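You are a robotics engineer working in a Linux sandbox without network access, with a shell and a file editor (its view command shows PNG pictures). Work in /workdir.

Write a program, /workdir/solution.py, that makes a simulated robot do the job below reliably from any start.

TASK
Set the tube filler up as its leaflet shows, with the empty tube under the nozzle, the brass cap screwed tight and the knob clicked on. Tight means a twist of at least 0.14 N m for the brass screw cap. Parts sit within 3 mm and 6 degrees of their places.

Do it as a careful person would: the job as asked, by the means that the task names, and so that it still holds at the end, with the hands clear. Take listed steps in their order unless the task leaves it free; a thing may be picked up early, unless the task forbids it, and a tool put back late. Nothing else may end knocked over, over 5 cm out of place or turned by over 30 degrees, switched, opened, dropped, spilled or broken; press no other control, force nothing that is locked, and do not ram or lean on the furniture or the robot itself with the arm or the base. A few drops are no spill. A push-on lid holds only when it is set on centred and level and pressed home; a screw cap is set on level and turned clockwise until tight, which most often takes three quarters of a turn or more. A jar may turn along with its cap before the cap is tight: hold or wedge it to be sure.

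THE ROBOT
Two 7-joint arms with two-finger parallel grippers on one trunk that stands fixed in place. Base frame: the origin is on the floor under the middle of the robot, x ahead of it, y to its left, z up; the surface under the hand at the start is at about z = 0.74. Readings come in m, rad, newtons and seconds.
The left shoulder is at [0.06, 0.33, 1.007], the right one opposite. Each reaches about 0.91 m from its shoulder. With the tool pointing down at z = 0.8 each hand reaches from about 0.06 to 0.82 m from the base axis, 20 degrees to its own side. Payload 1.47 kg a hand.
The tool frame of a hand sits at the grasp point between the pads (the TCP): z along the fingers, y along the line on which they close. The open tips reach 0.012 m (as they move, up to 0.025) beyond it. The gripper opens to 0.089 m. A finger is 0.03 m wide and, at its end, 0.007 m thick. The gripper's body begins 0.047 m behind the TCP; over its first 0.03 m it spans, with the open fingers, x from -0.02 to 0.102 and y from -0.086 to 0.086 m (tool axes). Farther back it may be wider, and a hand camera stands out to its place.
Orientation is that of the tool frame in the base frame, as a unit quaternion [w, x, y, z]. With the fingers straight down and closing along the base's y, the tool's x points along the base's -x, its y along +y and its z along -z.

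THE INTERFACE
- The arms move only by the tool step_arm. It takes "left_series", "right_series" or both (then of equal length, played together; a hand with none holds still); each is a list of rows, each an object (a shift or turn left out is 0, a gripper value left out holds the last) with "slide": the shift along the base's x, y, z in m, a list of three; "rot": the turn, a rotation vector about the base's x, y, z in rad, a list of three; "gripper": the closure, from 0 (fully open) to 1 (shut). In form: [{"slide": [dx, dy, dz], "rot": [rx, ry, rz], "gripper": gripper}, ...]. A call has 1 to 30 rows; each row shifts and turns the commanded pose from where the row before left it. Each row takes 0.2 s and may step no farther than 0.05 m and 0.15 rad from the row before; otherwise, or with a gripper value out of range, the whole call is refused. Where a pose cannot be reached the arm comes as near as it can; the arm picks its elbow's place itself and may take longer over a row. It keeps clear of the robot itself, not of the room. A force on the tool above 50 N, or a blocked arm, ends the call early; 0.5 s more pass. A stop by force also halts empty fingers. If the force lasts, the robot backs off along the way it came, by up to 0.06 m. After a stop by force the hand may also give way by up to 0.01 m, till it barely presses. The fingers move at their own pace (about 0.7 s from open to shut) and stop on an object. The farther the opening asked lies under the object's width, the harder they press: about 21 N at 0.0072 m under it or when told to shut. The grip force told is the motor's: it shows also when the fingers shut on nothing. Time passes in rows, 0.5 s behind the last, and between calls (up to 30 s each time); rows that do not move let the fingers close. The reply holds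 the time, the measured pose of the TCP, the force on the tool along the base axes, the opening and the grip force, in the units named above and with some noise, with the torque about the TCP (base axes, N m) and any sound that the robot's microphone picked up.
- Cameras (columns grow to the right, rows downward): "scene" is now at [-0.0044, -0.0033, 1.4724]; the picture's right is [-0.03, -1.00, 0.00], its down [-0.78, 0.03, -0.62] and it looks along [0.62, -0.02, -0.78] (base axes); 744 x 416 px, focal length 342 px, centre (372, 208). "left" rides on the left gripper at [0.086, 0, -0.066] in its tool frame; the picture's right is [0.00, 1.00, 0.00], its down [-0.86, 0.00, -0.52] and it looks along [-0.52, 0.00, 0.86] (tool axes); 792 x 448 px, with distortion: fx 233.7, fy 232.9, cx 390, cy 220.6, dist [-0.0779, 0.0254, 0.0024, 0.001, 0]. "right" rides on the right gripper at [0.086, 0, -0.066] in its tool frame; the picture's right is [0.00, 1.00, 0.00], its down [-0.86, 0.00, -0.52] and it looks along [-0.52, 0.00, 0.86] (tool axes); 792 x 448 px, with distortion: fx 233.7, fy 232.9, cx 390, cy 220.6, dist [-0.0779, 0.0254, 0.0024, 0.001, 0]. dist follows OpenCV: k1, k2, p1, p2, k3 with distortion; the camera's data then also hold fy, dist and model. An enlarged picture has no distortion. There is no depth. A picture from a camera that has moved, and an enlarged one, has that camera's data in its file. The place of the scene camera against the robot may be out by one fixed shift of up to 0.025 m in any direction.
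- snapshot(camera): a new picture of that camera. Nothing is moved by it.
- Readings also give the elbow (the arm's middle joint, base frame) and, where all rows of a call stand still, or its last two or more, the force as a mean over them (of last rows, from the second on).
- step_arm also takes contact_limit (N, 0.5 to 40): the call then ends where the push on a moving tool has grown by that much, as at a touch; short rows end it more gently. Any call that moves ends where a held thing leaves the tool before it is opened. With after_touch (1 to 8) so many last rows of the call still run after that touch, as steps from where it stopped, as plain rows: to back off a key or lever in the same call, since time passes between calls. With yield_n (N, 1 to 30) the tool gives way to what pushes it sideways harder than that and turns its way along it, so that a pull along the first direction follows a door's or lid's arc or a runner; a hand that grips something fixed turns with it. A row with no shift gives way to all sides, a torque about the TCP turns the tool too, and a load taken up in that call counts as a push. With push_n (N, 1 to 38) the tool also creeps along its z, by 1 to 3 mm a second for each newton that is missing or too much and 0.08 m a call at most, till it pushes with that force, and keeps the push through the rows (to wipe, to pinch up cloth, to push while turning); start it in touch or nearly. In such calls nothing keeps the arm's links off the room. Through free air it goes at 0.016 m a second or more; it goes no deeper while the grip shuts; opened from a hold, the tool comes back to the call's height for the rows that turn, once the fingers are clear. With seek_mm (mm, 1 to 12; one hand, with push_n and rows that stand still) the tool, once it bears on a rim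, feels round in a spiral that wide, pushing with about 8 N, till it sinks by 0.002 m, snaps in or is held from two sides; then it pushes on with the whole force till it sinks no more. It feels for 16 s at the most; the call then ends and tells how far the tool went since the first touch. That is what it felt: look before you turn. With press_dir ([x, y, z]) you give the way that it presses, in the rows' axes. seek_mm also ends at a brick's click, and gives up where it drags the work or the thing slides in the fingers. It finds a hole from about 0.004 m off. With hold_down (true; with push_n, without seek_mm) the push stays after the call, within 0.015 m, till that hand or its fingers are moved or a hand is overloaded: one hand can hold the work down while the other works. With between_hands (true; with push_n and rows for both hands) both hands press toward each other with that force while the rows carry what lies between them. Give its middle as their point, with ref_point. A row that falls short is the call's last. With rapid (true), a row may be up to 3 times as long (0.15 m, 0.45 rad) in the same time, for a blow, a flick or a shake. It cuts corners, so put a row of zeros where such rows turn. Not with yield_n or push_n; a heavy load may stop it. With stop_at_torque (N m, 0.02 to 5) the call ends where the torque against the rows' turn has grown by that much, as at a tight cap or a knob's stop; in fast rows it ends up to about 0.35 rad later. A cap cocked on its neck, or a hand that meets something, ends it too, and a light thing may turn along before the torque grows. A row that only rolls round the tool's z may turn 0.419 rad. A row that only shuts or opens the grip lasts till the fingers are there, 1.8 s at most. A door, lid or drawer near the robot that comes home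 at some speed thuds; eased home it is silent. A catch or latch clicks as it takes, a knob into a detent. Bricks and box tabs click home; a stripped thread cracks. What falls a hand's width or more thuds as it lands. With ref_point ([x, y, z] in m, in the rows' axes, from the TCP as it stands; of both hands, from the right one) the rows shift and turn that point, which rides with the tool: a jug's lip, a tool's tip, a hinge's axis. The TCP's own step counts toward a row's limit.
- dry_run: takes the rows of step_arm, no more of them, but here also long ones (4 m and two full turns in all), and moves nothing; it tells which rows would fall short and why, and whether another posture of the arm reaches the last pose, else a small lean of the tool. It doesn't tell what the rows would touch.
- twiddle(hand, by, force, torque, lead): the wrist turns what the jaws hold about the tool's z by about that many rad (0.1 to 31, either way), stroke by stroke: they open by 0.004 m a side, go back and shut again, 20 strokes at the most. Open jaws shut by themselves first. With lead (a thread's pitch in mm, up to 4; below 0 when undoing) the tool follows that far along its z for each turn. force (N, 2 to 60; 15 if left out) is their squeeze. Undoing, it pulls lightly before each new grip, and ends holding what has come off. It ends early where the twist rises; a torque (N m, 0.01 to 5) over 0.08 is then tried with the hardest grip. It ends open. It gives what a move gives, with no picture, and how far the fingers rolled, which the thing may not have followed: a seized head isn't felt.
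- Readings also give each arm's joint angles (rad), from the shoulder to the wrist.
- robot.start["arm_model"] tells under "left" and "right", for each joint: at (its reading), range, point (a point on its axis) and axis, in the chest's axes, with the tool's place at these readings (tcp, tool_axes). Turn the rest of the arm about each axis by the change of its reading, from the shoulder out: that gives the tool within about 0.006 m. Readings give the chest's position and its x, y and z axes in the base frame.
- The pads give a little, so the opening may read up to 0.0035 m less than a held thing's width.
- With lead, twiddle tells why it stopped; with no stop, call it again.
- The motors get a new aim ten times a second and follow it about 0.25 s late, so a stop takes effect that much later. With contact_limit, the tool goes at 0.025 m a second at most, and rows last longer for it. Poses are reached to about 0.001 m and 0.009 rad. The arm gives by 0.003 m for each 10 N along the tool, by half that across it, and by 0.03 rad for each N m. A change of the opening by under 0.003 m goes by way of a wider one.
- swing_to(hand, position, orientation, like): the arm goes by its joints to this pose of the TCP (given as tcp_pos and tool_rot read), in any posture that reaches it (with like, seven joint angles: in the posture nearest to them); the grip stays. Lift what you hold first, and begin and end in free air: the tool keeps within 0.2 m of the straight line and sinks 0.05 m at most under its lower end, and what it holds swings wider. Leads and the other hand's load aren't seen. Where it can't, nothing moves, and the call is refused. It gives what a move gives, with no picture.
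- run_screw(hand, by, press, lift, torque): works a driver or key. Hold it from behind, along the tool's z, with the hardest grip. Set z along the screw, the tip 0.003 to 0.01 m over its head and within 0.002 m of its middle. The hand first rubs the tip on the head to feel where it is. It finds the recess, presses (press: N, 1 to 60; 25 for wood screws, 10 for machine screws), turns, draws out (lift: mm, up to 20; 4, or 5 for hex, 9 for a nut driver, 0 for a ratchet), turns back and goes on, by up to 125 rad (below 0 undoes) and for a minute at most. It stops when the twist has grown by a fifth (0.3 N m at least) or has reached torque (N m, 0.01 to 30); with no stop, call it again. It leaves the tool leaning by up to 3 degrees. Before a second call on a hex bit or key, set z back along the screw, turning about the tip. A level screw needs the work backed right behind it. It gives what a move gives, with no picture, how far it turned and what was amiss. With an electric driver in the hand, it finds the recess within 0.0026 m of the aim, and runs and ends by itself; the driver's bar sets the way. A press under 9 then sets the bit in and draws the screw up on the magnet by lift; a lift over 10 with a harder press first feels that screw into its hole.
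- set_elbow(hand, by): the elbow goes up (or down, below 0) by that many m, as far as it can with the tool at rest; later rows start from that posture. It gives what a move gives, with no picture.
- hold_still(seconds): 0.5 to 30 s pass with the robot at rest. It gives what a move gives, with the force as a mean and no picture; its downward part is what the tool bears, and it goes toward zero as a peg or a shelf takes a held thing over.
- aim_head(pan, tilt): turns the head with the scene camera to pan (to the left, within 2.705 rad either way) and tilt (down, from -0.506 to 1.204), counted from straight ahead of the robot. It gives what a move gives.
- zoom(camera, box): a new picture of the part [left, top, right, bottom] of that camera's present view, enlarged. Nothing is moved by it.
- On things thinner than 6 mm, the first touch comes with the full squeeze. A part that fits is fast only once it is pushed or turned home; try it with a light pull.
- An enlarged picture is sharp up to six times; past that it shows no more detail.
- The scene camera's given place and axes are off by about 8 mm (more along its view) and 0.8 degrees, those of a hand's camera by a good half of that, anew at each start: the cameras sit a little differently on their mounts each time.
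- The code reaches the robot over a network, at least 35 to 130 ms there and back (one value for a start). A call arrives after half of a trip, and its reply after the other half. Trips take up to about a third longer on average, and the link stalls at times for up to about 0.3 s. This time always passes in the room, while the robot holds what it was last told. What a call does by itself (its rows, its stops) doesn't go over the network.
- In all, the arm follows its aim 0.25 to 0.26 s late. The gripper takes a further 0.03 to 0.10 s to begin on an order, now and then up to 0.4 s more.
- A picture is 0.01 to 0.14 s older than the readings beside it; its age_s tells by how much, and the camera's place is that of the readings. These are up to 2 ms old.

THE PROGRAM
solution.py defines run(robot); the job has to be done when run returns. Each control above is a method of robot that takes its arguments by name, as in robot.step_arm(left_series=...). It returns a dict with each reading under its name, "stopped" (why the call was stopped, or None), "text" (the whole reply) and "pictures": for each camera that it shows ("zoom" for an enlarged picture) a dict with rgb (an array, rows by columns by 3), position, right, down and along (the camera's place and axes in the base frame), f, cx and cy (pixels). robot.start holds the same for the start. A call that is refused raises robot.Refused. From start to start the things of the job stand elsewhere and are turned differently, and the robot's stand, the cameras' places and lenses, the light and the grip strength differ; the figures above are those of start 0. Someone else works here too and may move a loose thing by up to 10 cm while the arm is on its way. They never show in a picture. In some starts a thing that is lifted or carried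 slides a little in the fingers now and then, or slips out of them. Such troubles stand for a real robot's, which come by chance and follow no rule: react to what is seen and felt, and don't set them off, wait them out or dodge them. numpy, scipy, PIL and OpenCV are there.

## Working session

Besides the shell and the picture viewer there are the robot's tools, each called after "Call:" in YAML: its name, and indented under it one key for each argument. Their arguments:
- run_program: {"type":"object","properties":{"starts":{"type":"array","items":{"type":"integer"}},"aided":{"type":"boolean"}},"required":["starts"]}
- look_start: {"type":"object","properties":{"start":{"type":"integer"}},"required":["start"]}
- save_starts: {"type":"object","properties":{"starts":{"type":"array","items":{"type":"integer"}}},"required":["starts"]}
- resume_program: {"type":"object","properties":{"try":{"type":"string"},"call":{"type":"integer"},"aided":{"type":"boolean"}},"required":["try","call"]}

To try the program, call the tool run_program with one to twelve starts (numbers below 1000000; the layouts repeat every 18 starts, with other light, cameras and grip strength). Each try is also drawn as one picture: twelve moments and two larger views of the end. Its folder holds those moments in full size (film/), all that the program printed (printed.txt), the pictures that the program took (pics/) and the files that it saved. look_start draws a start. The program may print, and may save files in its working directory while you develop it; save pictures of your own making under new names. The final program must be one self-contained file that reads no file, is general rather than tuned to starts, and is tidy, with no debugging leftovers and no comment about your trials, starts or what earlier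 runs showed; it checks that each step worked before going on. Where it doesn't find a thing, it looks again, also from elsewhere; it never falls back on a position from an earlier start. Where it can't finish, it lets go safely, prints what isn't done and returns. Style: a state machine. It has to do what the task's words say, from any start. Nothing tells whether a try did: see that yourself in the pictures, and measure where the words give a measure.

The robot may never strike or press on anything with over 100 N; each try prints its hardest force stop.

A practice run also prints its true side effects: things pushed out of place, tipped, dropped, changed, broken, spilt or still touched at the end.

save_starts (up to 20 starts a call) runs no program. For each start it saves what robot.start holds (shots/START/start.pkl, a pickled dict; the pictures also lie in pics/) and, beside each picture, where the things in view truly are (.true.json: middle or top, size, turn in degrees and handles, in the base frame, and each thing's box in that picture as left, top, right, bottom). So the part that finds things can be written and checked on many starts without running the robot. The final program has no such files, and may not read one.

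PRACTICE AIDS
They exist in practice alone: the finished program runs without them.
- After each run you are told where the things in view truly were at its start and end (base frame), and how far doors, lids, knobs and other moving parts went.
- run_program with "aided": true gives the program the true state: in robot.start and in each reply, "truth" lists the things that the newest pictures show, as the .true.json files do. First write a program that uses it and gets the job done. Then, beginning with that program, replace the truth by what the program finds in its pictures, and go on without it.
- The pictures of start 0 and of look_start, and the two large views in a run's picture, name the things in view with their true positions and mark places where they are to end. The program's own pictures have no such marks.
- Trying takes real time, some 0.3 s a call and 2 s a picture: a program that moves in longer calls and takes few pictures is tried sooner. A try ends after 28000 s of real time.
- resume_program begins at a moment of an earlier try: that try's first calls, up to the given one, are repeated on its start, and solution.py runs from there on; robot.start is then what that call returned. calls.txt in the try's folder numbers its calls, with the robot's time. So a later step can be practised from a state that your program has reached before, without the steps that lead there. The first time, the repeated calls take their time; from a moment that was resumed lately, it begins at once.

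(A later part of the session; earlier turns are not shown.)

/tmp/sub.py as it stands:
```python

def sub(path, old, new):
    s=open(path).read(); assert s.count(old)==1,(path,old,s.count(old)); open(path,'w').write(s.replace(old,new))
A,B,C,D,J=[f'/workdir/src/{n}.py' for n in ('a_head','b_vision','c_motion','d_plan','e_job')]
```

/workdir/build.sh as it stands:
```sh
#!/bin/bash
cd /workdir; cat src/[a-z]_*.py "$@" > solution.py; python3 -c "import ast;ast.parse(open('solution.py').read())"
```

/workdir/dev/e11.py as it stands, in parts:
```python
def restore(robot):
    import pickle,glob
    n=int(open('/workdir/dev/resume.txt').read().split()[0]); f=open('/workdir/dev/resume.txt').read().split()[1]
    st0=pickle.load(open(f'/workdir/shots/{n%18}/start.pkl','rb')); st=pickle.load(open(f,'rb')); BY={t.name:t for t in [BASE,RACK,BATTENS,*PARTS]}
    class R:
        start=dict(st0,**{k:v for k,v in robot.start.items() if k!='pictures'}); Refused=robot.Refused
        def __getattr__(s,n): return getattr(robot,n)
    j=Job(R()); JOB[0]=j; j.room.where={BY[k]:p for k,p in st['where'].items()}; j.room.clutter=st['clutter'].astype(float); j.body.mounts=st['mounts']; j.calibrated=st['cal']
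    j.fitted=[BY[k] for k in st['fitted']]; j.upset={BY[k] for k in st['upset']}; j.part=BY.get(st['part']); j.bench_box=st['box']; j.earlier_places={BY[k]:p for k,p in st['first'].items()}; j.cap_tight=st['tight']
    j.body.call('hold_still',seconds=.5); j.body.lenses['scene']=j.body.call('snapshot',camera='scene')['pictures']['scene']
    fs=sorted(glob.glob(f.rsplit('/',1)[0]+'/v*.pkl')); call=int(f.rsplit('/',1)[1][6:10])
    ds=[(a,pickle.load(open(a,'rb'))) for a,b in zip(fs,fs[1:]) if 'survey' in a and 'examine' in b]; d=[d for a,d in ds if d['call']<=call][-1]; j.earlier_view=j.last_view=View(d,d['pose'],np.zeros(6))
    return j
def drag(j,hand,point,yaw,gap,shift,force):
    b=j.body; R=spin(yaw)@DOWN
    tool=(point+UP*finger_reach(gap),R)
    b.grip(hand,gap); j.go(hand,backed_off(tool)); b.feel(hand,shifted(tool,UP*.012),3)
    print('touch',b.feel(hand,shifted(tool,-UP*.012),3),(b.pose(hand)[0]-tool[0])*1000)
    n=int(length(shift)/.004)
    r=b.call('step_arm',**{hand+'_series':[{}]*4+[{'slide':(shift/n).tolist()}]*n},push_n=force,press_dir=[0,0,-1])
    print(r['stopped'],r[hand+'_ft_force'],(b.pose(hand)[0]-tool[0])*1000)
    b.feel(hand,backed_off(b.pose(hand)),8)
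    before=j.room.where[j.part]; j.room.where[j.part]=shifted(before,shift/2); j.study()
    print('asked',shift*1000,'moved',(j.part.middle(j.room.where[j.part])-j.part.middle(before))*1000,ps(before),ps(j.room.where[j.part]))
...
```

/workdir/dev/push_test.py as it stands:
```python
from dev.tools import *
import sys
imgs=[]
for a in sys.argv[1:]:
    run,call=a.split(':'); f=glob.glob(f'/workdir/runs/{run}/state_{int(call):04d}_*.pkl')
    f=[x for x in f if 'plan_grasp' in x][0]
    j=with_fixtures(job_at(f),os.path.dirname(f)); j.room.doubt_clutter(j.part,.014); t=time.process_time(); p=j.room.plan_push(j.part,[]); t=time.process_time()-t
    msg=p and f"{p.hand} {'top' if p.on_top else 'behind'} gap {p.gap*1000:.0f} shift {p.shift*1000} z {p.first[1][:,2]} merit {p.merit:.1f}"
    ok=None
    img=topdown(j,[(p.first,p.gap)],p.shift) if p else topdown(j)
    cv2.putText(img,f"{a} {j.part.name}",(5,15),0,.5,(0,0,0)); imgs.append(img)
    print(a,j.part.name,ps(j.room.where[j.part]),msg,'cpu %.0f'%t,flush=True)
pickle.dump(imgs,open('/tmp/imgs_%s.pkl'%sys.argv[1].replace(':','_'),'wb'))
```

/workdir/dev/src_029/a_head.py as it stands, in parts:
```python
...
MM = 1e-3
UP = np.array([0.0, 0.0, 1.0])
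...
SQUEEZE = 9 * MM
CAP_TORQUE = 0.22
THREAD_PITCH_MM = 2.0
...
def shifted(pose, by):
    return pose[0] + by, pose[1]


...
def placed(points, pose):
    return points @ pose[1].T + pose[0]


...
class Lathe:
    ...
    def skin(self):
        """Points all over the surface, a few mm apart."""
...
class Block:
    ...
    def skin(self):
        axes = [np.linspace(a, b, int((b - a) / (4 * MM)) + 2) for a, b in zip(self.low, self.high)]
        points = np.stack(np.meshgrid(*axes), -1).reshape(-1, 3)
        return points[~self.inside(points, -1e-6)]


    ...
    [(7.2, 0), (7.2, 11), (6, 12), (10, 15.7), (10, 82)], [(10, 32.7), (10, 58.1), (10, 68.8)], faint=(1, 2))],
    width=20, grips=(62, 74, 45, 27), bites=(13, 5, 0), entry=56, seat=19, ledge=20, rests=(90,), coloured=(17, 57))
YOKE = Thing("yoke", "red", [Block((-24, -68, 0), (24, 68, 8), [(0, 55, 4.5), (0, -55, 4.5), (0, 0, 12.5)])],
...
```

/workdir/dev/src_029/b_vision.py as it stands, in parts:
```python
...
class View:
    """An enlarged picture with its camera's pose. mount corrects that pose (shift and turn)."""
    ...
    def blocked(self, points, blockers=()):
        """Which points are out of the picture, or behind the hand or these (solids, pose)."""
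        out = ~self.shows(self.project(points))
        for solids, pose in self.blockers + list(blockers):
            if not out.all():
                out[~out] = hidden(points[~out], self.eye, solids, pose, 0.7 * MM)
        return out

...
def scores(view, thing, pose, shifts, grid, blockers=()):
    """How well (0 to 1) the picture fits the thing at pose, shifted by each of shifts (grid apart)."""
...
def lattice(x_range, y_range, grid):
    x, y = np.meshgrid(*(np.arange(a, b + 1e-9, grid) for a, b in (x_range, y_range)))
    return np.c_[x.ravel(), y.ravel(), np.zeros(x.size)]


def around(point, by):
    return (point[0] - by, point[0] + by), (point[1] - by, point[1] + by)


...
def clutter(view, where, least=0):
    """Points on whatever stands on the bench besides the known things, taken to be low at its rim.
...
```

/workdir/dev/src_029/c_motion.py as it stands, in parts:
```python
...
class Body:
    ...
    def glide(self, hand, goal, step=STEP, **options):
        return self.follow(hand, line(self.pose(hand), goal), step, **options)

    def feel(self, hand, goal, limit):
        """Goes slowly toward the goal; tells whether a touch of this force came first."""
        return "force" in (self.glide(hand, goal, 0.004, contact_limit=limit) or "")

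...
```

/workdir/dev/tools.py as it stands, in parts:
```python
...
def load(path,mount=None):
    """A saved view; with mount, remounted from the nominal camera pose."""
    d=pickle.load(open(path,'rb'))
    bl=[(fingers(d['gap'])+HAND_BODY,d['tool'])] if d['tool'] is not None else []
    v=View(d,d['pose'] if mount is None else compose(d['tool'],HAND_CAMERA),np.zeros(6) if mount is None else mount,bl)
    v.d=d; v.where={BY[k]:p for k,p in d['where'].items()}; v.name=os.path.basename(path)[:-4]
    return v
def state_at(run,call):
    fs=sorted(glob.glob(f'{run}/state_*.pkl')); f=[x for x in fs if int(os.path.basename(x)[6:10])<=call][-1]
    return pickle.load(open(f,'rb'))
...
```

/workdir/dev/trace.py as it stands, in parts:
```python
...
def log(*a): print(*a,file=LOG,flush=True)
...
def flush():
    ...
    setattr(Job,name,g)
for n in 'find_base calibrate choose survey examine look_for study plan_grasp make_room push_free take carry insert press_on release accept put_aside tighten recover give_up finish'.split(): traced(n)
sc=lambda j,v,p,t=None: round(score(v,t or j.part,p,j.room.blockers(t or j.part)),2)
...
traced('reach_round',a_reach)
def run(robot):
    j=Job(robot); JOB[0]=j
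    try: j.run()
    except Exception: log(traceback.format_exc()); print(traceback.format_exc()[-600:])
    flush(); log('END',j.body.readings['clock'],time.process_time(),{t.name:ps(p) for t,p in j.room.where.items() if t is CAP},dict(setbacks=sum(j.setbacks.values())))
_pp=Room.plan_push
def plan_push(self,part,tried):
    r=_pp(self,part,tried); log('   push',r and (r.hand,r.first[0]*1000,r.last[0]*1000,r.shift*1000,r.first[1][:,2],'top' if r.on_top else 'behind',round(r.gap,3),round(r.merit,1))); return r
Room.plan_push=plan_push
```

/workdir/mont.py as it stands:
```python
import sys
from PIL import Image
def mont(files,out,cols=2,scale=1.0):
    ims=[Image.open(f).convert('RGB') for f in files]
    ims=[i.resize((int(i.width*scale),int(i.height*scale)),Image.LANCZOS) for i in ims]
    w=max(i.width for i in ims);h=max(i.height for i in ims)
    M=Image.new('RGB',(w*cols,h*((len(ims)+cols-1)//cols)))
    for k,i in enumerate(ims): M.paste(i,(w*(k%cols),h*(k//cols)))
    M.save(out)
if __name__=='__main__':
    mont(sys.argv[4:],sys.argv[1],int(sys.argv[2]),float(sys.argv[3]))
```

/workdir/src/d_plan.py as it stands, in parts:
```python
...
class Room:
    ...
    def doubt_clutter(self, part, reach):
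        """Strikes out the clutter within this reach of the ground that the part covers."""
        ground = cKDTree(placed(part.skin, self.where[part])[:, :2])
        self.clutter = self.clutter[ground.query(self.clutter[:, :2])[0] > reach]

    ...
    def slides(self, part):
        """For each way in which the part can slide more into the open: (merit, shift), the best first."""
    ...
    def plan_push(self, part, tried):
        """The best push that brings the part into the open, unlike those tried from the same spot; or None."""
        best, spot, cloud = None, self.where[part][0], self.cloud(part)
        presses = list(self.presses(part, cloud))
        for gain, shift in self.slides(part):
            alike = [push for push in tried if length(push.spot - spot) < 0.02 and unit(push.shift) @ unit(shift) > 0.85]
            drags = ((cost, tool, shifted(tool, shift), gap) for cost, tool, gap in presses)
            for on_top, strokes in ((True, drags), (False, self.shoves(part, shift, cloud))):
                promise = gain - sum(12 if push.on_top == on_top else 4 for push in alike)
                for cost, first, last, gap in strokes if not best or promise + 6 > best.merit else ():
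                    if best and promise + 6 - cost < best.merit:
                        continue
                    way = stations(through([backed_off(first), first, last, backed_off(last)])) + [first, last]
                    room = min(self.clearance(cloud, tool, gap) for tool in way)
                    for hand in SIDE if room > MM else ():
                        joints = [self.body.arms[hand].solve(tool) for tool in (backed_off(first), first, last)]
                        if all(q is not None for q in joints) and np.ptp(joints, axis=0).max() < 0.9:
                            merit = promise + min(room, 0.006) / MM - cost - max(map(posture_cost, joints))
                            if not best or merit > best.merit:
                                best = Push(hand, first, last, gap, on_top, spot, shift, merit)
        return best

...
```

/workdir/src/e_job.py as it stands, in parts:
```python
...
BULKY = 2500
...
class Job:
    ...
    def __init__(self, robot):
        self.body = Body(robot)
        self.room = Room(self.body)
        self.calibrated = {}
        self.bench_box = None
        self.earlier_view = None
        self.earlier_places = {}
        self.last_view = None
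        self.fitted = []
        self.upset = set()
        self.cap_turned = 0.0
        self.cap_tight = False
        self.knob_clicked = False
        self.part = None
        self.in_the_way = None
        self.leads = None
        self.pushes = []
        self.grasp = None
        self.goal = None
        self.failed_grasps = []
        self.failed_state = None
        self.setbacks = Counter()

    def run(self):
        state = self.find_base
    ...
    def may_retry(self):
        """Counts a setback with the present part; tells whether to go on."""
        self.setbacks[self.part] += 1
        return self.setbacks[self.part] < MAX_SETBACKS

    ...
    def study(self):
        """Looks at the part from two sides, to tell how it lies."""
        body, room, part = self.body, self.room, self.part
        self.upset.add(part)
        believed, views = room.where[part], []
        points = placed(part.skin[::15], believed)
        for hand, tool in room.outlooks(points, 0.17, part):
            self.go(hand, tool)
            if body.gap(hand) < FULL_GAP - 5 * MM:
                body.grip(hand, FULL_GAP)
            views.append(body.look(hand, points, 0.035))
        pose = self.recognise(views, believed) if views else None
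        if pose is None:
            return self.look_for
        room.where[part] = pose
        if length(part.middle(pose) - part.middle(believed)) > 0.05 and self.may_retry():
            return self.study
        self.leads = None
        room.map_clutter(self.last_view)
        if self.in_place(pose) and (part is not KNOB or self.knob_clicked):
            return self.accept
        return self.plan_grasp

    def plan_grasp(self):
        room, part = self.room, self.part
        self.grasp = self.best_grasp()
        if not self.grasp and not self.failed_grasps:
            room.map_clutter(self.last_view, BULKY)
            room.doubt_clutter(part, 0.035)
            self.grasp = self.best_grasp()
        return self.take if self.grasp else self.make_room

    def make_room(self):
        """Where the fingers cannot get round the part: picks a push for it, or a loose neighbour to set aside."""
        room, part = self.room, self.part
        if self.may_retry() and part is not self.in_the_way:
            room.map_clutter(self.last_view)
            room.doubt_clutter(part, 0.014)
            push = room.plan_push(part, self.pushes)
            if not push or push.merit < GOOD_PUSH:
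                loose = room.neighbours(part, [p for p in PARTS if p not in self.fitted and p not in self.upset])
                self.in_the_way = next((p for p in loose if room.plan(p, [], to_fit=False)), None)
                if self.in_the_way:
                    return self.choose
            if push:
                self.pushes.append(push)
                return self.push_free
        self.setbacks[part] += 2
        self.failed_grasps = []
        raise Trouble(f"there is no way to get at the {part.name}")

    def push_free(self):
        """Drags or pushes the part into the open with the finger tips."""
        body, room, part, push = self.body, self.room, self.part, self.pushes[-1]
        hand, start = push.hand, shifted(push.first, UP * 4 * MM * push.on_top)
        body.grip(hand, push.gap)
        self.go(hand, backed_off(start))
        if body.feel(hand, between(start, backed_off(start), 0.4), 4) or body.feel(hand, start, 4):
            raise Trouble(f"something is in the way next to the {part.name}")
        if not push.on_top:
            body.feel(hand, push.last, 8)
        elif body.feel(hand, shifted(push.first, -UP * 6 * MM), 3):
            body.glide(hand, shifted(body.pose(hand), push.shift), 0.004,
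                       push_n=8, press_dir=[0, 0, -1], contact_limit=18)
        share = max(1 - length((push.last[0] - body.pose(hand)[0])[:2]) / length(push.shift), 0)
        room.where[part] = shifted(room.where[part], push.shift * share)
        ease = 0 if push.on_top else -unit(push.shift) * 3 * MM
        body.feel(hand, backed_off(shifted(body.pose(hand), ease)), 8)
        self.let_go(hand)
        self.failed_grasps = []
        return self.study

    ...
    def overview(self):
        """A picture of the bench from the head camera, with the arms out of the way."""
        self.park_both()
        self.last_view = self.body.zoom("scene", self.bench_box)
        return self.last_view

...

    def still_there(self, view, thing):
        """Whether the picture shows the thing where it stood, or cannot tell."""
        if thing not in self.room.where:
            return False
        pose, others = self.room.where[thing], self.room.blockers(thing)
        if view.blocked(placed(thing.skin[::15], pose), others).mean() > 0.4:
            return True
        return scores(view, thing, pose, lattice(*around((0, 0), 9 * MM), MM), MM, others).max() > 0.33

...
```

```bash
cd /workdir; cat > /tmp/ed.py <<'E'
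exec(open('/tmp/sub.py').read())
sub(J,'''            room.doubt_clutter(part, 0.014)
''','')
sub(D,'''        best, spot, cloud = None, self.where[part][0], self.cloud(part)
        presses = list(self.presses(part, cloud))
        for gain, shift in self.slides(part):
''','''        best, spot, slides = None, self.where[part][0], self.slides(part)
        self.doubt_clutter(part, 0.014)
        cloud = self.cloud(part)
        presses = list(self.presses(part, cloud))
        for gain, shift in slides:
''')
sub(A,'ledge=20, rests=(90,), coloured=(17, 57))','ledge=20, rests=(90, 180),\n    coloured=(17, 57))')
E
python3 /tmp/ed.py; sed -i "s|; j.room.doubt_clutter(j.part,.014); t=|; t=|" dev/push_test.py
cat > dev/fitted_test.py <<'E'
from dev.tools import *
import collections
R=collections.defaultdict(list)
for run in sorted(glob.glob('/workdir/runs/029_*')+glob.glob('/workdir/runs/030_*')+glob.glob('/workdir/runs/027_*')):
    for f in sorted(glob.glob(run+'/v*survey*.pkl')):
        v=load(f); st=state_at(run,v.d['call']); fitted=[BY[k] for k in st['fitted']]
        for th in fitted[-2:]:
            if th not in v.where: continue
            pose=v.where[th]; others=[(t.solids,p) for t,p in v.where.items() if t is not th]
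            b=v.blocked(placed(th.skin[::15],pose),others).mean()
            s=scores(v,th,pose,lattice(*around((0,0),9*MM),MM),MM,others).max()
            R[th.name,th is fitted[-1]].append((round(s,2),round(b,2),f[14:30]))
for k,l in R.items():
    l.sort(); print(k,len(l),'median',l[len(l)//2][:2],[x for x in l[:4]])
E
export PYTHONPATH=$PYTHONPATH:/workdir; (python3 dev/push_test.py 030_start61:124 027_start46:94 > /tmp/a.txt 2>&1 &  python3 dev/fitted_test.py > /tmp/b.txt 2>&1; wait); cat /tmp/a.txt; sed 's/np.float[0-9]*//g' /tmp/b.txt
```

```text
030_start61:124 tube socket [683.6 -75.  756. ] tilt 90.0 az 79 left top gap 13 shift [ -56.48 -117.09    0.  ] z [ 0.514 -0.098 -0.853] merit 8.2 cpu 4
027_start46:94 tube socket [721.   80.7 756.1] tilt 87.0 az 87 left top gap 14 shift [-49.154 -75.392   0.   ] z [ 0.149 -0.008 -0.989] merit 16.3 cpu 13
('tube socket', True) 38 median ((0.83), (0.29)) [((0.17), (0.29), '030_start58/v102'), ((0.48), (0.29), '027_start44/v025'), ((0.62), (0.65), '027_start43/v032'), ((0.76), (0.29), '027_start46/v041')]
('tube socket', False) 41 median ((0.75), (0.42)) [((0.7), (0.42), '029_start51/v026'), ((0.71), (0.39), '027_start46/v054'), ((0.71), (0.39), '027_start46/v057'), ((0.71), (0.42), '029_start51/v036')]
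('empty tube', True) 41 median ((0.61), (0.47)) [((0.53), (0.47), '029_start54/v018'), ((0.55), (0.47), '027_start42/v031'), ((0.55), (0.47), '027_start42/v037'), ((0.55), (0.47), '027_start42/v044')]
('empty tube', False) 33 median ((0.31), (0.8)) [((0.27), (0.73), '027_start46/v072'), ((0.27), (0.73), '027_start46/v088'), ((0.27), (0.77), '029_start49/v024'), ((0.28), (0.73), '027_start46/v064')]
('yoke', True) 33 median ((0.8), (0.04)) [((0.48), (0.04), '027_start42/v056'), ((0.72), (0.04), '029_start50/v024'), ((0.72), (0.04), '029_start50/v027'), ((0.76), (0.05), '029_start48/v027')]
('yoke', False) 24 median ((0.88), (0.31)) [((0.77), (0.31), '029_start50/v039'), ((0.83), (0.32), '029_start54/v028'), ((0.84), (0.29), '029_start55/v028'), ((0.84), (0.32), '029_start48/v033')]
('brass nozzle', True) 24 median ((0.73), (0.47)) [((0.07), (0.47), '027_start45/v051'), ((0.62), (0.47), '027_start42/v063'), ((0.63), (0.47), '027_start42/v060'), ((0.67), (0.47), '029_start56/v029')]
('brass nozzle', False) 53 median ((0.22), (0.93)) [((0.0), (0.88), '027_start41/v066'), ((0.0), (0.88), '027_start41/v069'), ((0.0), (0.88), '027_start43/v076'), ((0.0), (0.88), '027_start43/v079')]
('steel barrel', True) 53 median ((0.57), (0.18)) [((0.51), (0.19), '027_start46/v135'), ((0.51), (0.19), '027_start46/v138'), ((0.51), (0.19), '027_start46/v141'), ((0.51), (0.19), '027_start46/v150')]
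('steel barrel', False) 21 median ((0.74), (0.31)) [((0.64), (0.35), '029_start56/v039'), ((0.65), (0.31), '029_start49/v057'), ((0.67), (0.34), '029_start50/v049'), ((0.68), (0.31), '029_start55/v041')]
('piston', True) 21 median ((0.34), (0.82)) [((0.21), (0.82), '029_start50/v049'), ((0.24), (0.82), '029_start52/v040'), ((0.28), (0.82), '027_start44/v074'), ((0.3), (0.82), '027_start44/v071')]
('piston', False) 20 median ((0.24), (0.88)) [((0.18), (0.88), '029_start50/v055'), ((0.18), (0.88), '029_start51/v071'), ((0.19), (0.88), '029_start49/v066'), ((0.19), (0.88), '029_start52/v046')]
('brass screw cap', True) 20 median ((0.84), (0.37)) [((0.81), (0.34), '029_start55/v047'), ((0.82), (0.34), '029_start50/v055'), ((0.82), (0.34), '029_start56/v051'), ((0.82), (0.37), '030_start62/v108')]
```

```bash
cd /workdir; ls runs/027_start45/v0{49,50,51,52,53}*.jpg; python3 mont.py /tmp/m.png 2 0.8 runs/027_start45/v051*.jpg runs/027_start45/v052*.jpg runs/030_start58/v102*.jpg runs/030_start58/v045*.jpg
```

```text
runs/027_start45/v049_examine_barrel.jpg
runs/027_start45/v050_take_barrel.jpg
runs/027_start45/v051_survey_barrel.jpg
runs/027_start45/v052_look_for_barrel.jpg
runs/027_start45/v053_study_barrel.jpg
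```

View /tmp/m.png

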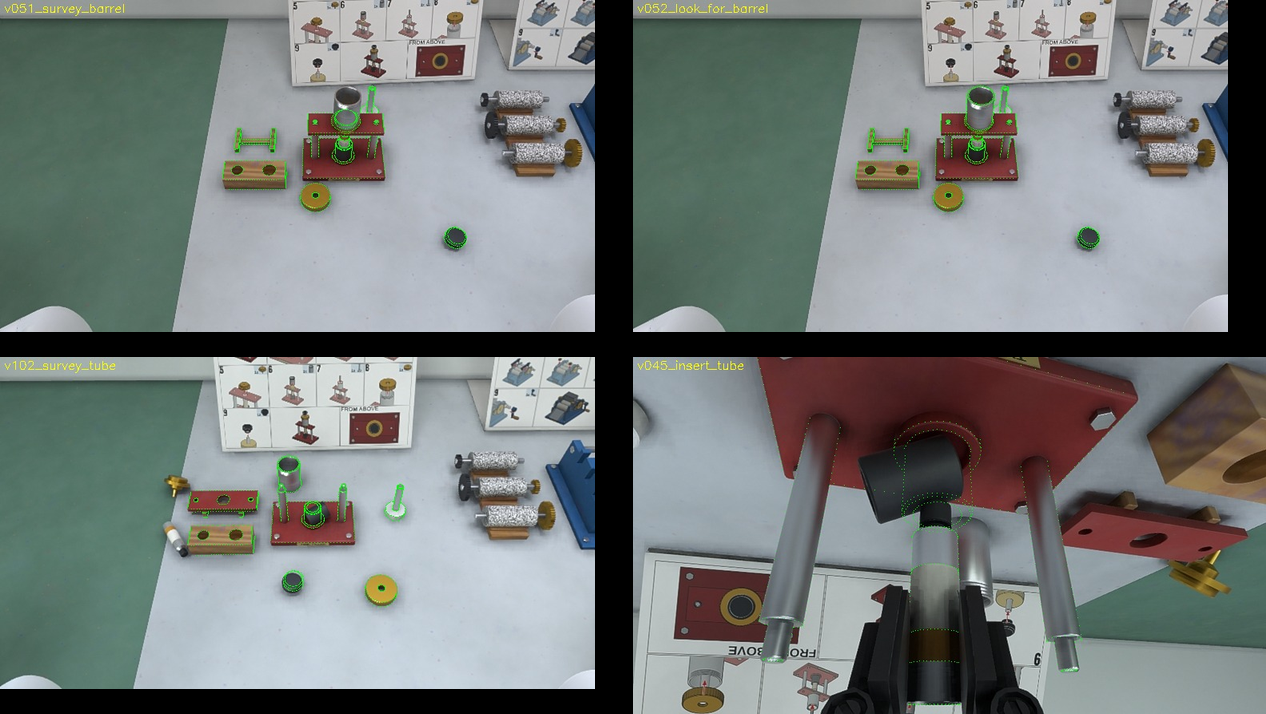

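```bash
cd /workdir; cat > /tmp/ed.py <<'E'
exec(open('/tmp/sub.py').read())
sub(J,'''            return self.accept
        return self.plan_grasp
''','''            return self.accept
        return self.recheck

    def recheck(self):
        """A mishap may have upset the part fitted before: if that does not show in its place, goes back to it."""
        for last in self.fitted[-1:]:
            if self.rechecks[last] < 2 and not self.still_there(self.last_view, last, 0.6):
                self.rechecks[last] += 1
                self.fitted.remove(last)
                return self.choose
        return self.plan_grasp
''')
sub(J,'''        self.setbacks = Counter()
''','''        self.setbacks = Counter()
        self.rechecks = Counter()
''')
sub(J,'''    def still_there(self, view, thing):
        """Whether the picture shows the thing where it stood, or cannot tell."""''','''    def still_there(self, view, thing, hidden_share=0.4):
        """Whether the picture shows the thing where it stood, or too much of it is hidden to tell."""''')
sub(J,'''others).mean() > 0.4:
            return True
        return scores''','''others).mean() > hidden_share:
            return True
        return scores''')
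sub(J,'''            self.in_the_way = None
            return self.choose
        return self.study if self.may_retry() else self.give_up
''','''            self.in_the_way = None
        return self.choose if self.may_retry() else self.give_up
''')
E
python3 /tmp/ed.py; sed -i 's/look_for study plan_grasp/look_for study recheck plan_grasp/' dev/trace.py
python3 - <<'E'
s=open('/workdir/dev/e11.py').read()
r=s[:s.index('def drag(')].replace("    return j\n","""    d=pickle.load(open([a for a in fs if 'calibrate' in a][-1],'rb')); st=pickle.load(open(sorted(glob.glob(f.rsplit('/',1)[0]+'/state_*_choose.pkl'))[0],'rb'))
    j.room.fixtures=clutter(View(d,d['pose'],np.zeros(6)),{BY[k]:p for k,p in st['where'].items()},BULKY)
    return j
""")
open('/workdir/dev/e10.py','w').write(r+'''def run(robot):
    j=restore(robot); target=j.part
    def start(): return j.recover
    def choose(c=j.choose): return None if target in j.fitted else c()
    j.find_base,j.choose=start,choose
    try: j.run()
    except Exception: log(traceback.format_exc()); print(traceback.format_exc()[-600:])
    flush(); log('END',j.body.readings['clock'],time.process_time())
''')
E
cat > dev/show.sh <<'E'
#!/bin/bash
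grep -v '^      #' /workdir/runs/$1*/log.txt | sed 's/np.float64//g' | grep -v '^== \(choose\|survey\|recover\|recheck\|plan_grasp\|accept\|release\)\|matches v... \[\]' | cut -c1-${2:-190}
E
chmod +x dev/show.sh; echo "57 /workdir/runs/030_start57/state_0201_make_room.pkl" > dev/resume.txt; ./build.sh dev/trace.py dev/e10.py
```

```text
(no output)
```

Call:
resume_program:
  try: "030_start57"
  call: 201

```text
start 57: the program ran to its end; ended at 957 s after 133 calls; force stops 0; side effects: none; picture: runs/033_start57/film.png
truly, at the start (base frame, m): tube socket middle [0.566, 0.389, 0.761], turned -135.0 degrees; empty paint tube middle [0.539, 0.302, 0.785], turned -90.0 degrees; yoke middle [0.634, 0.278, 0.756], turned -90.0 degrees; brass nozzle middle [0.529, 0.196, 0.76], turned 23.0 degrees; steel barrel middle [0.687, -0.115, 0.771], turned 162.0 degrees; piston middle [0.718, 0.047, 0.781], turned -114.0 degrees; brass screw cap middle [0.406, 0.157, 0.747], turned -130.0 degrees; palm knob middle [0.567, -0.038, 0.752], turned -14.0 degrees; brass-gear roll middle [0.577, -0.28, 0.774], turned -90.0 degrees; two-gear roll middle [0.649, -0.275, 0.774], turned -90.0 degrees; black-gear roll middle [0.721, -0.272, 0.774], turned -90.0 degrees
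truly, at the end (base frame, m): tube socket middle [0.584, 0.1, 0.775], turned -44.0 degrees; empty paint tube middle [0.584, 0.1, 0.8], turned 13.0 degrees; yoke middle [0.634, 0.278, 0.756], turned -90.0 degrees; brass nozzle middle [0.454, -0.091, 0.76], turned -57.0 degrees; steel barrel middle [0.687, -0.115, 0.771], turned 162.0 degrees; piston middle [0.718, 0.047, 0.781], turned -114.0 degrees; brass screw cap middle [0.406, 0.157, 0.747], turned -130.0 degrees; palm knob middle [0.567, -0.038, 0.752], turned -14.0 degrees; bearing comb middle [0.599, -0.64, 0.759], turned -90.0 degrees
```

```bash
cd /workdir; dev/show.sh 033 | head -60
```

```text
== study empty tube #9 t=541.8 cpu=1
   recognise ['v001', 'v002'] [0.64, 0.68] [592.52 260.96 750.  ] tilt 90.0 az -112 believed [592.55 260.7  750.  ] tilt 90.0 az -112
== make_room empty tube #20 t=560.2 cpu=19
   push ('left', array([581.65, 234.35, 785.83]), array([592.99, 262.12, 785.83]), array([11.34, 27.77,  0.  ]), array([ 0.06,  0.14, -0.99]), 'top', (0.008), (-7.2))
== push_free empty tube #20 t=560.2 cpu=28
== study empty tube #29 t=607.4 cpu=28
   recognise ['v003', 'v004'] [0.59, 0.62] [602.2  284.36 750.  ] tilt 90.0 az -112 believed [602.48 285.34 750.  ] tilt 90.0 az -112
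== make_room empty tube #39 t=622.0 cpu=45
   push ('left', array([585.34, 242.91, 785.83]), array([584.96, 382.91, 785.83]), array([ -0.37, 140.  ,   0.  ]), array([ 0.06,  0.14, -0.99]), 'top', (0.008), (17.7))
== push_free empty tube #39 t=622.0 cpu=47
== study empty tube #50 t=674.2 cpu=48
   recognise ['v005', 'v006'] None None believed [601.84 421.51 750.  ] tilt 90.0 az -112
== look_for empty tube #61 t=696.5 cpu=90
   changes [array([450., -90.,   0.]), array([513., 186.,   0.]), array([593., 301.,   0.]), array([ 733., -117.,    0.]), array([616., 109.,   0.])]
   matches v007 [('[590.8  158.48 761.7 ] tilt 90.0 az 18', 0.36), ('[598.03 314.82 750.  ] tilt 90.0 az -102', 0.26), ('[588.42 309.53 762.  ] tilt 90.0 az -102', 0.26), ('[572.39 299.51 78
== study empty tube #66 t=737.3 cpu=96
   recognise ['v008', 'v009'] None None believed [590.8  158.48 761.7 ] tilt 90.0 az 18
== look_for empty tube #75 t=760.7 cpu=148
== study empty tube #75 t=760.7 cpu=148
   recognise ['v010', 'v011'] [0.48, 0.57] [597.92 316.41 750.  ] tilt 90.0 az -111 believed [598.03 314.82 750.  ] tilt 90.0 az -102
== make_room empty tube #85 t=813.6 cpu=212
   push ('left', array([583.45, 278.05, 783.89]), array([583.16, 388.05, 783.89]), array([ -0.29, 110.  ,   0.  ]), array([ 0.,  0., -1.]), 'top', (0.008), (19.8))
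== push_free empty tube #85 t=813.6 cpu=216
== study empty tube #94 t=872.5 cpu=216
   recognise ['v012', 'v013'] [0.64, 0.57] [590.84 412.18 750.  ] tilt 90.0 az -111 believed [597.64 422.31 750.  ] tilt 90.0 az -111
== take empty tube #104 t=894.2 cpu=225
   reached empty tube left kind ('left', (-0.97), (0.062), (0.005), -0.008, 0) lean 0.60 yaw -1.93 merit 2.2 [591.06 411.99 748.86] tilt 90.0 az -111 0.65 held [43.17  0.   54.93]
== carry empty tube #116 t=922.8 cpu=226
   sight v015 0.46 held [43.96  0.32 54.42] slid [0.05 0.39 0.1 ] pose [584.66 101.31 811.52] tilt 0.4 az 15 stack [ 0.31  0.45 -0.  ]
== insert empty tube #122 t=934.5 cpu=227
   lower True height 1.4 [-0.02 -0.56]
   placed v016 True 0.68 [0.79 0.58 0.99] tilt 0.1
END 957.0 227.397482045
```

```bash
cd /workdir; echo "59 /workdir/runs/030_start59/state_0349_make_room.pkl" > dev/resume.txt; ./build.sh dev/trace.py dev/e10.py
```

```text
(no output)
```

Call:
resume_program:
  try: "030_start59"
  call: 349

```text
start 59: the program ran to its end; ended at 1344 s after 141 calls; force stops 0; side effects: none; picture: runs/034_start59/film.png
truly, at the start (base frame, m): tube socket middle [0.441, -0.054, 0.761], turned 140.0 degrees; empty paint tube middle [0.489, 0.202, 0.785], turned -90.0 degrees; yoke middle [0.584, 0.178, 0.756], turned -90.0 degrees; brass nozzle middle [0.686, 0.13, 0.76], turned 64.0 degrees; steel barrel middle [0.653, -0.114, 0.771], turned 170.0 degrees; piston middle [0.368, -0.12, 0.781], turned 91.0 degrees; brass screw cap middle [0.533, -0.178, 0.747], turned 64.0 degrees; palm knob middle [0.436, 0.077, 0.752], turned -81.0 degrees; brass-gear roll middle [0.527, -0.38, 0.774], turned -90.0 degrees; two-gear roll middle [0.599, -0.375, 0.774],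 turned -90.0 degrees; black-gear roll middle [0.671, -0.372, 0.774], turned -90.0 degrees
truly, at the end (base frame, m): tube socket middle [0.534, 0.0, 0.775], turned -149.0 degrees; empty paint tube middle [0.534, 0.0, 0.8], turned -117.0 degrees; yoke middle [0.535, 0.0, 0.852], turned -90.0 degrees; brass nozzle middle [0.69, 0.15, 0.756], turned 97.0 degrees; steel barrel middle [0.653, -0.114, 0.771], turned 170.0 degrees; piston middle [0.368, -0.12, 0.781], turned 91.0 degrees; brass screw cap middle [0.533, -0.178, 0.747], turned 64.0 degrees; palm knob middle [0.436, 0.077, 0.752], turned -81.0 degrees; brass-gear roll middle [0.527, -0.38, 0.774], turned -90.0 degrees; two-gear roll middle [0.599, -0.375, 0.774], turned -90.0 degrees; bearing comb middle [0.549, -0.74, 0.759], turned -90.0 degrees
take: something is in the way at the yoke
take: something is in the way at the yoke
```

```bash
cd /workdir; dev/show.sh 034 | head -50
```

```text
== study yoke #8 t=1043.6 cpu=1
   recognise ['v001', 'v002'] [0.8, 0.88] [588.97 113.6  740.  ] tilt 0.0 az 91 believed [589.06 113.45 740.  ] tilt 0.0 az 91
== make_room yoke #16 t=1062.0 cpu=1
   push ('left', array([588.97, 113.6 , 773.1 ]), array([627.76, 103.83, 773.1 ]), array([38.79, -9.78,  0.  ]), array([ 0.,  0., -1.]), 'top', 0, (4.0))
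== push_free yoke #16 t=1062.0 cpu=3
== study yoke #26 t=1090.3 cpu=3
   recognise ['v003', 'v004'] [0.88, 0.81] [626.22 104.03 740.  ] tilt 0.0 az 89 believed [627.44 103.91 740.  ] tilt 0.0 az 91
== make_room yoke #36 t=1111.5 cpu=3
   push ('left', array([626.22, 104.03, 773.1 ]), array([626.23, 109.03, 773.1 ]), array([0., 5., 0.]), array([ 0.,  0., -1.]), 'top', 0, (6.3))
== push_free yoke #36 t=1111.5 cpu=4
== study yoke #46 t=1134.5 cpu=4
   recognise ['v005', 'v006'] [0.87, 0.75] [625.28 107.61 740.  ] tilt 0.0 az 89 believed [626.22 105.34 740.  ] tilt 0.0 az 89
== make_room yoke #56 t=1155.8 cpu=5
   push ('left', array([625.28, 107.61, 773.1 ]), array([625.28, 102.61, 773.1 ]), array([-0., -5.,  0.]), array([ 0.,  0., -1.]), 'top', 0, (4.3))
== push_free yoke #56 t=1155.8 cpu=11
== study yoke #66 t=1184.1 cpu=12
   recognise ['v007', 'v008'] [0.88, 0.84] [626.73 103.83 740.  ] tilt 0.0 az 89 believed [625.28 104.59 740.  ] tilt 0.0 az 89
== take yoke #76 t=1205.2 cpu=12
!! TROUBLE something is in the way at the yoke
== study yoke #86 t=1232.0 cpu=12
   recognise ['v010', 'v011'] [0.88, 0.83] [626.86 103.99 740.  ] tilt 0.0 az 89 believed [626.73 103.83 740.  ] tilt 0.0 az 89
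== take yoke #96 t=1253.7 cpu=13
!! TROUBLE something is in the way at the yoke
== study yoke #106 t=1276.4 cpu=13
   recognise ['v013', 'v014'] [0.88, 0.82] [626.81 104.   740.  ] tilt 0.0 az 89 believed [626.86 103.99 740.  ] tilt 0.0 az 89
== take yoke #115 t=1296.8 cpu=14
   reached yoke left kind ('left', (-0.0), (0.004), (0.0024), 0, 1.5707963267948966) lean 0.00 yaw 3.13 merit 5.8 [626.28 103.87 739.38] tilt 0.0 az 89 0.82 held [ 0.    0.   24.72]
== carry yoke #126 t=1317.3 cpu=14
   sight v016 0.79 held [-0.26  0.21 25.23] slid [-0.03  0.19 -0.  ] pose [533.37   0.01 876.47] tilt 0.0 az -0 stack [-0.35  0.05 -0.  ]
== insert yoke #131 t=1324.9 cpu=14
   lower True height -0.6 [ 0.78 -0.85]
   placed v017 True 0.69 [ 0.55  0.35 -1.6 ] tilt 0.3
END 1343.9 14.329288558
```

```bash
cd /workdir; echo "61 /workdir/runs/030_start61/state_0100_plan_grasp.pkl" > dev/resume.txt; ls runs/030_start61/state_0100*; ./build.sh dev/trace.py dev/e10.py
```

```text
runs/030_start61/state_0100_plan_grasp.pkl
runs/030_start61/state_0100_take.pkl
```

Call:
resume_program:
  try: "030_start61"
  call: 100

```text
start 61: the program ran to its end; ended at 916 s after 245 calls; force stops 1, the hardest at 50 N; side effects: none; picture: runs/035_start61/film.png
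truly, at the start (base frame, m): tube socket middle [0.413, 0.114, 0.761], turned -170.0 degrees; empty paint tube middle [0.489, 0.202, 0.785], turned -90.0 degrees; yoke middle [0.584, 0.178, 0.756], turned -90.0 degrees; brass nozzle middle [0.626, 0.029, 0.76], turned 140.0 degrees; steel barrel middle [0.542, -0.217, 0.771], turned 46.0 degrees; piston middle [0.445, -0.168, 0.781], turned -85.0 degrees; brass screw cap middle [0.622, -0.091, 0.747], turned -11.0 degrees; palm knob middle [0.373, -0.017, 0.752], turned -125.0 degrees; brass-gear roll middle [0.527, -0.38, 0.774], turned -90.0 degrees
truly, at the end (base frame, m): tube socket middle [0.534, 0.0, 0.775], turned 59.0 degrees; empty paint tube middle [0.489, 0.202, 0.785], turned -90.0 degrees; yoke middle [0.584, 0.178, 0.756], turned -90.0 degrees; brass nozzle middle [0.626, 0.029, 0.76], turned 141.0 degrees; steel barrel middle [0.542, -0.217, 0.771], turned 46.0 degrees; piston middle [0.445, -0.168, 0.781], turned -85.0 degrees; brass screw cap middle [0.621, -0.091, 0.747], turned -12.0 degrees; palm knob middle [0.373, -0.017, 0.752], turned -125.0 degrees; brass-gear roll middle [0.527, -0.38, 0.774], turned -90.0 degrees; two-gear roll middle [0.599, -0.375, 0.774], turned -90.0 degrees; bearing comb middle [0.549, -0.74, 0.759], turned -90.0 degrees
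take: something is in the way at the tube socket
take: something is in the way at the tube socket
take: the tube socket is not between the fingers
take: the tube socket slipped out of the left hand
```

```bash
cd /workdir; dev/show.sh 035 | head -50; echo "58 /workdir/runs/030_start58/state_0239_plan_grasp.pkl" > dev/resume.txt; ls runs/030_start58/state_0239*
```

```text
== study tube socket #7 t=270.3 cpu=1
   recognise ['v001', 'v002'] [0.88, 0.68] [683.18 -75.45 756.  ] tilt 90.0 az 79 believed [683.1  -75.36 756.  ] tilt 90.0 az 79
== take tube socket #18 t=292.2 cpu=46
!! TROUBLE something is in the way at the tube socket
== study tube socket #29 t=345.5 cpu=46
   recognise ['v004', 'v005'] [0.84, 0.68] [683.65 -75.46 756.  ] tilt 90.0 az 79 believed [683.18 -75.45 756.  ] tilt 90.0 az 79
== make_room tube socket #40 t=367.4 cpu=50
   push ('left', array([676.17, -44.53, 796.12]), array([ 619.77, -161.66,  796.12]), array([ -56.4 , -117.13,    0.  ]), array([ 0.51, -0.1 , -0.85]), 'top', (0.013), (8.1))
== push_free tube socket #40 t=367.4 cpu=55
== study tube socket #53 t=413.4 cpu=55
   recognise ['v006', 'v007'] [0.86, 0.71] [ 685.98 -110.11  756.  ] tilt 90.0 az 80 believed [ 668.9 -106.1  756. ] tilt 90.0 az 79
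== take tube socket #67 t=446.3 cpu=95
!! TROUBLE something is in the way at the tube socket
== study tube socket #80 t=510.2 cpu=95
   recognise ['v009', 'v010'] [0.88, 0.72] [ 685.7  -110.06  756.  ] tilt 90.0 az 80 believed [ 685.98 -110.11  756.  ] tilt 90.0 az 80
== make_room tube socket #92 t=532.8 cpu=98
   push ('left', array([680.96, -87.87, 796.25]), array([ 646.9 , -160.26,  796.25]), array([-34.07, -72.38,   0.  ]), array([ 0.34, -0.06, -0.94]), 'top', (0.013), (18.4))
== push_free tube socket #92 t=532.8 cpu=106
== study tube socket #106 t=587.0 cpu=106
   recognise ['v011', 'v012'] [0.87, 0.68] [ 682.58 -178.21  756.  ] tilt 90.0 az 80 believed [ 652.25 -181.13  756.  ] tilt 90.0 az 80
== take tube socket #119 t=618.4 cpu=128
   reached tube socket right kind ('right', (-1.57), (0.029), (0.011), -0.008, 0) lean 0.00 yaw 1.40 merit 18.5 [ 682.86 -177.33  755.31] tilt 90.0 az 80 0.73 held [21.   0.  13.7]
== carry tube socket #131 t=662.8 cpu=128
== put_aside tube socket #131 t=662.8 cpu=128
   sight v014 0.88 held [22.6   0.08 14.47] slid [0.82 0.11 1.44] pose [309.25 140.06 787.21] tilt 88.3 az -60 stack [0. 0. 0.]
== study tube socket #145 t=696.3 cpu=129
   recognise ['v016', 'v017'] [0.66, 0.69] [310.09 139.26 756.  ] tilt 90.0 az -59 believed [309.45 139.11 755.65] tilt 89.9 az -60
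== take tube socket #154 t=714.7 cpu=133
!! TROUBLE the tube socket is not between the fingers
== study tube socket #169 t=754.2 cpu=133
   recognise ['v020', 'v021'] None None believed [310.09 139.26 756.  ] tilt 90.0 az -59
== look_for tube socket #177 t=771.3 cpu=134
   changes [array([786.,  35.,   0.]), array([257.,  40.,   0.]), array([1017.,  204.,    0.]), array([997., -79.,   0.]), array([1034.,   38.,    0.])]
   matches v022 [('[255.76  21.18 756.  ] tilt 90.0 az 71', 0.72), ('[252.35  22.45 756.  ] tilt 90.0 az 64', 0.62), ('[269.77  61.46 756.  ] tilt 90.0 az -109', 0.61), ('[1050.17  168.53  7
== study tube socket #181 t=780.7 cpu=137
   recognise ['v023', 'v024'] [0.88, 0.71] [266.37  56.37 756.  ] tilt 90.0 az -109 believed [255.76  21.18 756.  ] tilt 90.0 az 71
== take tube socket #191 t=805.0 cpu=140
   reached tube socket left kind ('left', (1.12), (0.029), (0.002), 0, 0) lean 0.52 yaw 1.12 merit 7.3 [266.43  56.19 755.8 ] tilt 90.0 az -109 0.74 held [-26.11  -0.    35.31]
!! TROUBLE the tube socket slipped out of the left hand
== look_for tube socket #206 t=836.4 cpu=141
   changes [array([785.,  35.,   0.]), array([245.,  52.,   0.]), array([1017.,  204.,    0.]), array([998., -78.,   0.]), array([1035.,   38.,    0.])]
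   matches v027 [('[261.57  35.34 756.  ] tilt 90.0 az 120', 0.7), ('[240.16  71.54 756.  ] tilt 90.0 az -59', 0.68), ('[234.59  66.34 756.  ] tilt 90.0 az -47', 0.47), ('[1051.5   169.41  7
== study tube socket #207 t=836.4 cpu=143
   recognise ['v028', 'v029'] [0.77, 0.72] [236.5  66.  756. ] tilt 90.0 az -58 believed [261.57  35.34 756.  ] tilt 90.0 az 120
== take tube socket #218 t=862.0 cpu=147
   reached tube socket left kind ('left', (1.02), (0.029), (0.006), 0, 0) lean 0.55 yaw 2.13 merit 9.8 [236.31  66.13 755.9 ] tilt 90.0 az -58 0.64 held [-24.72   0.    33.86]
== carry tube socket #230 t=886.3 cpu=147
   sight v031 0.77 held [-23.76  -0.16  33.54] slid [-0.02 -0.18 -0.21] pose [533.22   0.97 775.98] tilt 0.8 az 15 stack [-0.27  0.25  0.  ]
== insert tube socket #235 t=895.4 cpu=148
   lower True height 0.3 [ 0.63 -0.1 ]
runs/030_start58/state_0239_plan_grasp.pkl
runs/030_start58/state_0239_take.pkl
```

Call:
resume_program:
  try: "030_start58"
  call: 239

```text
start 58: the program ran to its end; ended at 869 s after 107 calls; force stops 0; side effects: none; picture: runs/036_start58/film.png
truly, at the start (base frame, m): tube socket middle [0.675, -0.051, 0.761], turned -168.0 degrees; empty paint tube middle [0.489, 0.202, 0.785], turned -90.0 degrees; yoke middle [0.584, 0.178, 0.756], turned -90.0 degrees; brass nozzle middle [0.556, 0.301, 0.76], turned 129.0 degrees; steel barrel middle [0.639, 0.048, 0.771], turned -70.0 degrees; piston middle [0.562, -0.164, 0.781], turned -33.0 degrees; brass screw cap middle [0.386, -0.119, 0.747], turned 42.0 degrees; palm knob middle [0.401, 0.035, 0.752], turned 74.0 degrees; brass-gear roll middle [0.527, -0.38, 0.774], turned -90.0 degrees; two-gear roll middle [0.599, -0.375, 0.774], turned -90.0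 degrees; black-gear roll middle [0.671, -0.372, 0.774], turned -90.0 degrees
truly, at the end (base frame, m): tube socket middle [0.534, 0.0, 0.775], turned -110.0 degrees; empty paint tube middle [0.534, 0.0, 0.8], turned 111.0 degrees; yoke middle [0.584, 0.178, 0.756], turned -90.0 degrees; brass nozzle middle [0.622, 0.279, 0.756], turned 118.0 degrees; steel barrel middle [0.639, 0.048, 0.771], turned -70.0 degrees; piston middle [0.562, -0.164, 0.781], turned -33.0 degrees; brass screw cap middle [0.386, -0.119, 0.747], turned 42.0 degrees; palm knob middle [0.397, 0.037, 0.752], turned 77.0 degrees; brass-gear roll middle [0.527, -0.38, 0.774], turned -90.0 degrees; two-gear roll middle [0.599, -0.375, 0.774], turned -90.0 degrees; bearing comb middle [0.549, -0.74, 0.759], turned -90.0 degrees
```

```bash
cd /workdir; dev/show.sh 036 | head -70
```

```text
   locate v000 {'nozzle': None}
== study empty tube #8 t=620.1 cpu=1
   recognise ['v001', 'v002'] [0.6, 0.64] [ 373.31 -400.33  750.  ] tilt 90.0 az 75 believed [ 373.06 -399.84  750.  ] tilt 90.0 az 75
   locate v003 {'nozzle': None}
== study tube socket #21 t=654.2 cpu=9
   recognise ['v004', 'v005'] [0.74, 0.76] [532.74   6.75 767.33] tilt 65.7 az -84 believed [533.97   0.23 754.  ] tilt 0.0 az 180
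== take tube socket #31 t=673.4 cpu=43
   reached tube socket right kind ('right', (1.09), (0.029), (0.002), 0, 0) lean 0.47 yaw 1.43 merit 4.5 [532.69   6.66 767.87] tilt 65.7 az -84 0.51 held [-25.72   0.    36.1 ]
== carry tube socket #46 t=735.8 cpu=43
   sight v007 0.66 held [-24.64  -0.09  35.96] slid [ 0.16 -0.16 -0.02] pose [534.78  -0.07 776.91] tilt 0.1 az 14 stack [-0.02 -0.07 -0.  ]
== insert tube socket #51 t=745.8 cpu=44
   lower True height 0.6 [-0.06 -0.07]
   placed v008 True 0.55 [-0.43 -0.42 -0.16] tilt 0.2
   locate v009 {'nozzle': None}
== study empty tube #62 t=766.8 cpu=45
   recognise ['v010', 'v011'] [0.62, 0.64] [ 373.16 -399.94  750.  ] tilt 90.0 az 75 believed [ 373.31 -400.33  750.  ] tilt 90.0 az 75
== take empty tube #72 t=785.2 cpu=56
   reached empty tube left kind ('left', (-0.67), (0.062), (0.005), -0.008, 0) lean 0.90 yaw 1.32 merit -1.9 [ 373.35 -400.63  749.13] tilt 90.0 az 75 0.69 held [30.54  0.   68.48]
== carry empty tube #89 t=834.7 cpu=56
   sight v013 0.52 held [30.63  0.16 69.45] slid [ 0.22 -0.05 -0.05] pose [533.97  -0.01 811.96] tilt 0.3 az 15 stack [ 0.04 -0.18 -0.  ]
== insert empty tube #95 t=843.8 cpu=59
   lower True height 0.7 [ 1.18 -0.53]
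   placed v014 True 0.57 [ 0.44 -0.59  0.32] tilt 0.2
END 868.8 58.929306287
```

```bash
cd /workdir; grep -n 'stopped' runs/035_start61/log.txt | cut -c1-330; grep -n -i '50\|overload' runs/035_start61/calls.txt | grep -i 'stop' | cut -c1-300 | head; for r in 025_start33 026_start35 030_start59; do echo $r; grep -i 'stop' runs/$r/calls.txt | grep -iv 'grew\|touch' | cut -c1-250 | head -3; done
```

```text
25:      #24 333.7 step_arm r n9 {'contact_limit': 4} [680.6 -45.2 784.8] F [-1.0, 0.3, 0.0] gap 0.0496 0.1 q [ 0.8  1.4 -1.   0.9 -0.4] ['stopped in row 8 (right hand): the force on the tool changed by as much as was asked; the ']
57:      #50 403.9 step_arm l n5 {'contact_limit': 3} [675.8 -45.1 794.3] F [0.3, 0.2, 0.3] gap 0.0129 0.0 q [ 0.4  1.5 -1.1  0.5 -0.4] ['stopped in row 5 (left hand): the force on the tool changed by as much as was asked; the c']
58:      #51 406.7 step_arm l n30 {'push_n': 8, 'contact_limit': 18} [662.1 -75.5 784.9] F [0.8, 0.7, 1.0] gap 0.0129 0.0 q [ 0.3  1.5 -1.1  0.5 -0.3] ['stops so far: 1, the hardest at 50 N', 'stopped in row 12 (left hand): the force on the tool passed its limit at 50 N (the reading']
82:      #74 496.4 step_arm r n10 {'contact_limit': 4} [685.8 -79.8 782.8] F [0.5, 0.3, 0.1] gap 0.0408 0.0 q [ 0.5  1.5 -0.7  0.7  2.6] ['stops so far: 1, the hardest at 50 N', 'stopped in row 9 (right hand): the force on the tool changed by as much as was asked; the ']
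117:      #103 574.9 step_arm l n5 {'contact_limit': 3} [682.1 -87.4 796.3] F [0.7, 0.4, -0.1] gap 0.0123 0.0 q [ 0.3  1.2 -0.6  0.7 -0.8] ['stops so far: 1, the hardest at 50 N', 'stopped in row 5 (left hand): the force on the tool changed by as much as was asked; the c']
152:      #138 678.6 step_arm r n12 {'contact_limit': 3} [320.8 119.2 769.6] F [-0.4, -0.5, 1.2] gap 0.0307 20.0 q [ 1.2  2.  -1.1  1.1 -0.4] ['stops so far: 1, the hardest at 50 N', 'stopped in row 11 (right hand): the force on the tool changed by as much as was asked; the']
217:      #201 825.4 step_arm l n13 {'contact_limit': 15} [259.1  17.5 814. ] F [0.7, 0.3, -0.7] gap 0.0228 0.1 q [ 0.7  2.1 -0.4  1.3 -0.6] ['stops so far: 1, the hardest at 50 N', 'stopped in row 13 (left hand): the held thing left the tool; the commanded pose is now the']
258:      #237 899.3 step_arm l n7 {'contact_limit': 5} [518.4  -4.2 791.9] F [0.6, 1.1, -0.4] gap 0.0309 19.8 q [ 0.2  2.1 -1.7  1.   2.5] ['stops so far: 1, the hardest at 50 N', 'stopped in row 6 (left hand): the force on the tool changed by as much as was asked; the c']
025_start33
026_start35
030_start59
```

```bash
cd /workdir; cat > /tmp/ed.py <<'E'
exec(open('/tmp/sub.py').read())
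sub(J,'''            body.glide(hand, shifted(body.pose(hand), push.shift), 0.004,
                       push_n=8, press_dir=[0, 0, -1], contact_limit=18)
''','''            body.glide(hand, shifted(body.pose(hand), -UP * DRAG_PRESS))
            body.feel(hand, shifted(body.pose(hand), push.shift), 12)
''')
sub(A,'''CAP_TORQUE =''','''DRAG_PRESS = 2.5 * MM
CAP_TORQUE =''')
E
python3 /tmp/ed.py; echo "61 /workdir/runs/030_start61/state_0100_plan_grasp.pkl" > dev/resume.txt; cat > dev/e12.py <<'E'

def run(robot):
    j=restore(robot); n=[0]
    def start(): j.overview(); return j.make_room
    def plan_grasp():
        n[0]+=1; return j.make_room if n[0]<2 else None
    j.find_base,j.plan_grasp=start,plan_grasp
    try: j.run()
    except Exception: log(traceback.format_exc()); print(traceback.format_exc()[-600:])
    flush()
E
./build.sh dev/trace.py dev/e10.py dev/e12.py
```

```text
(no output)
```

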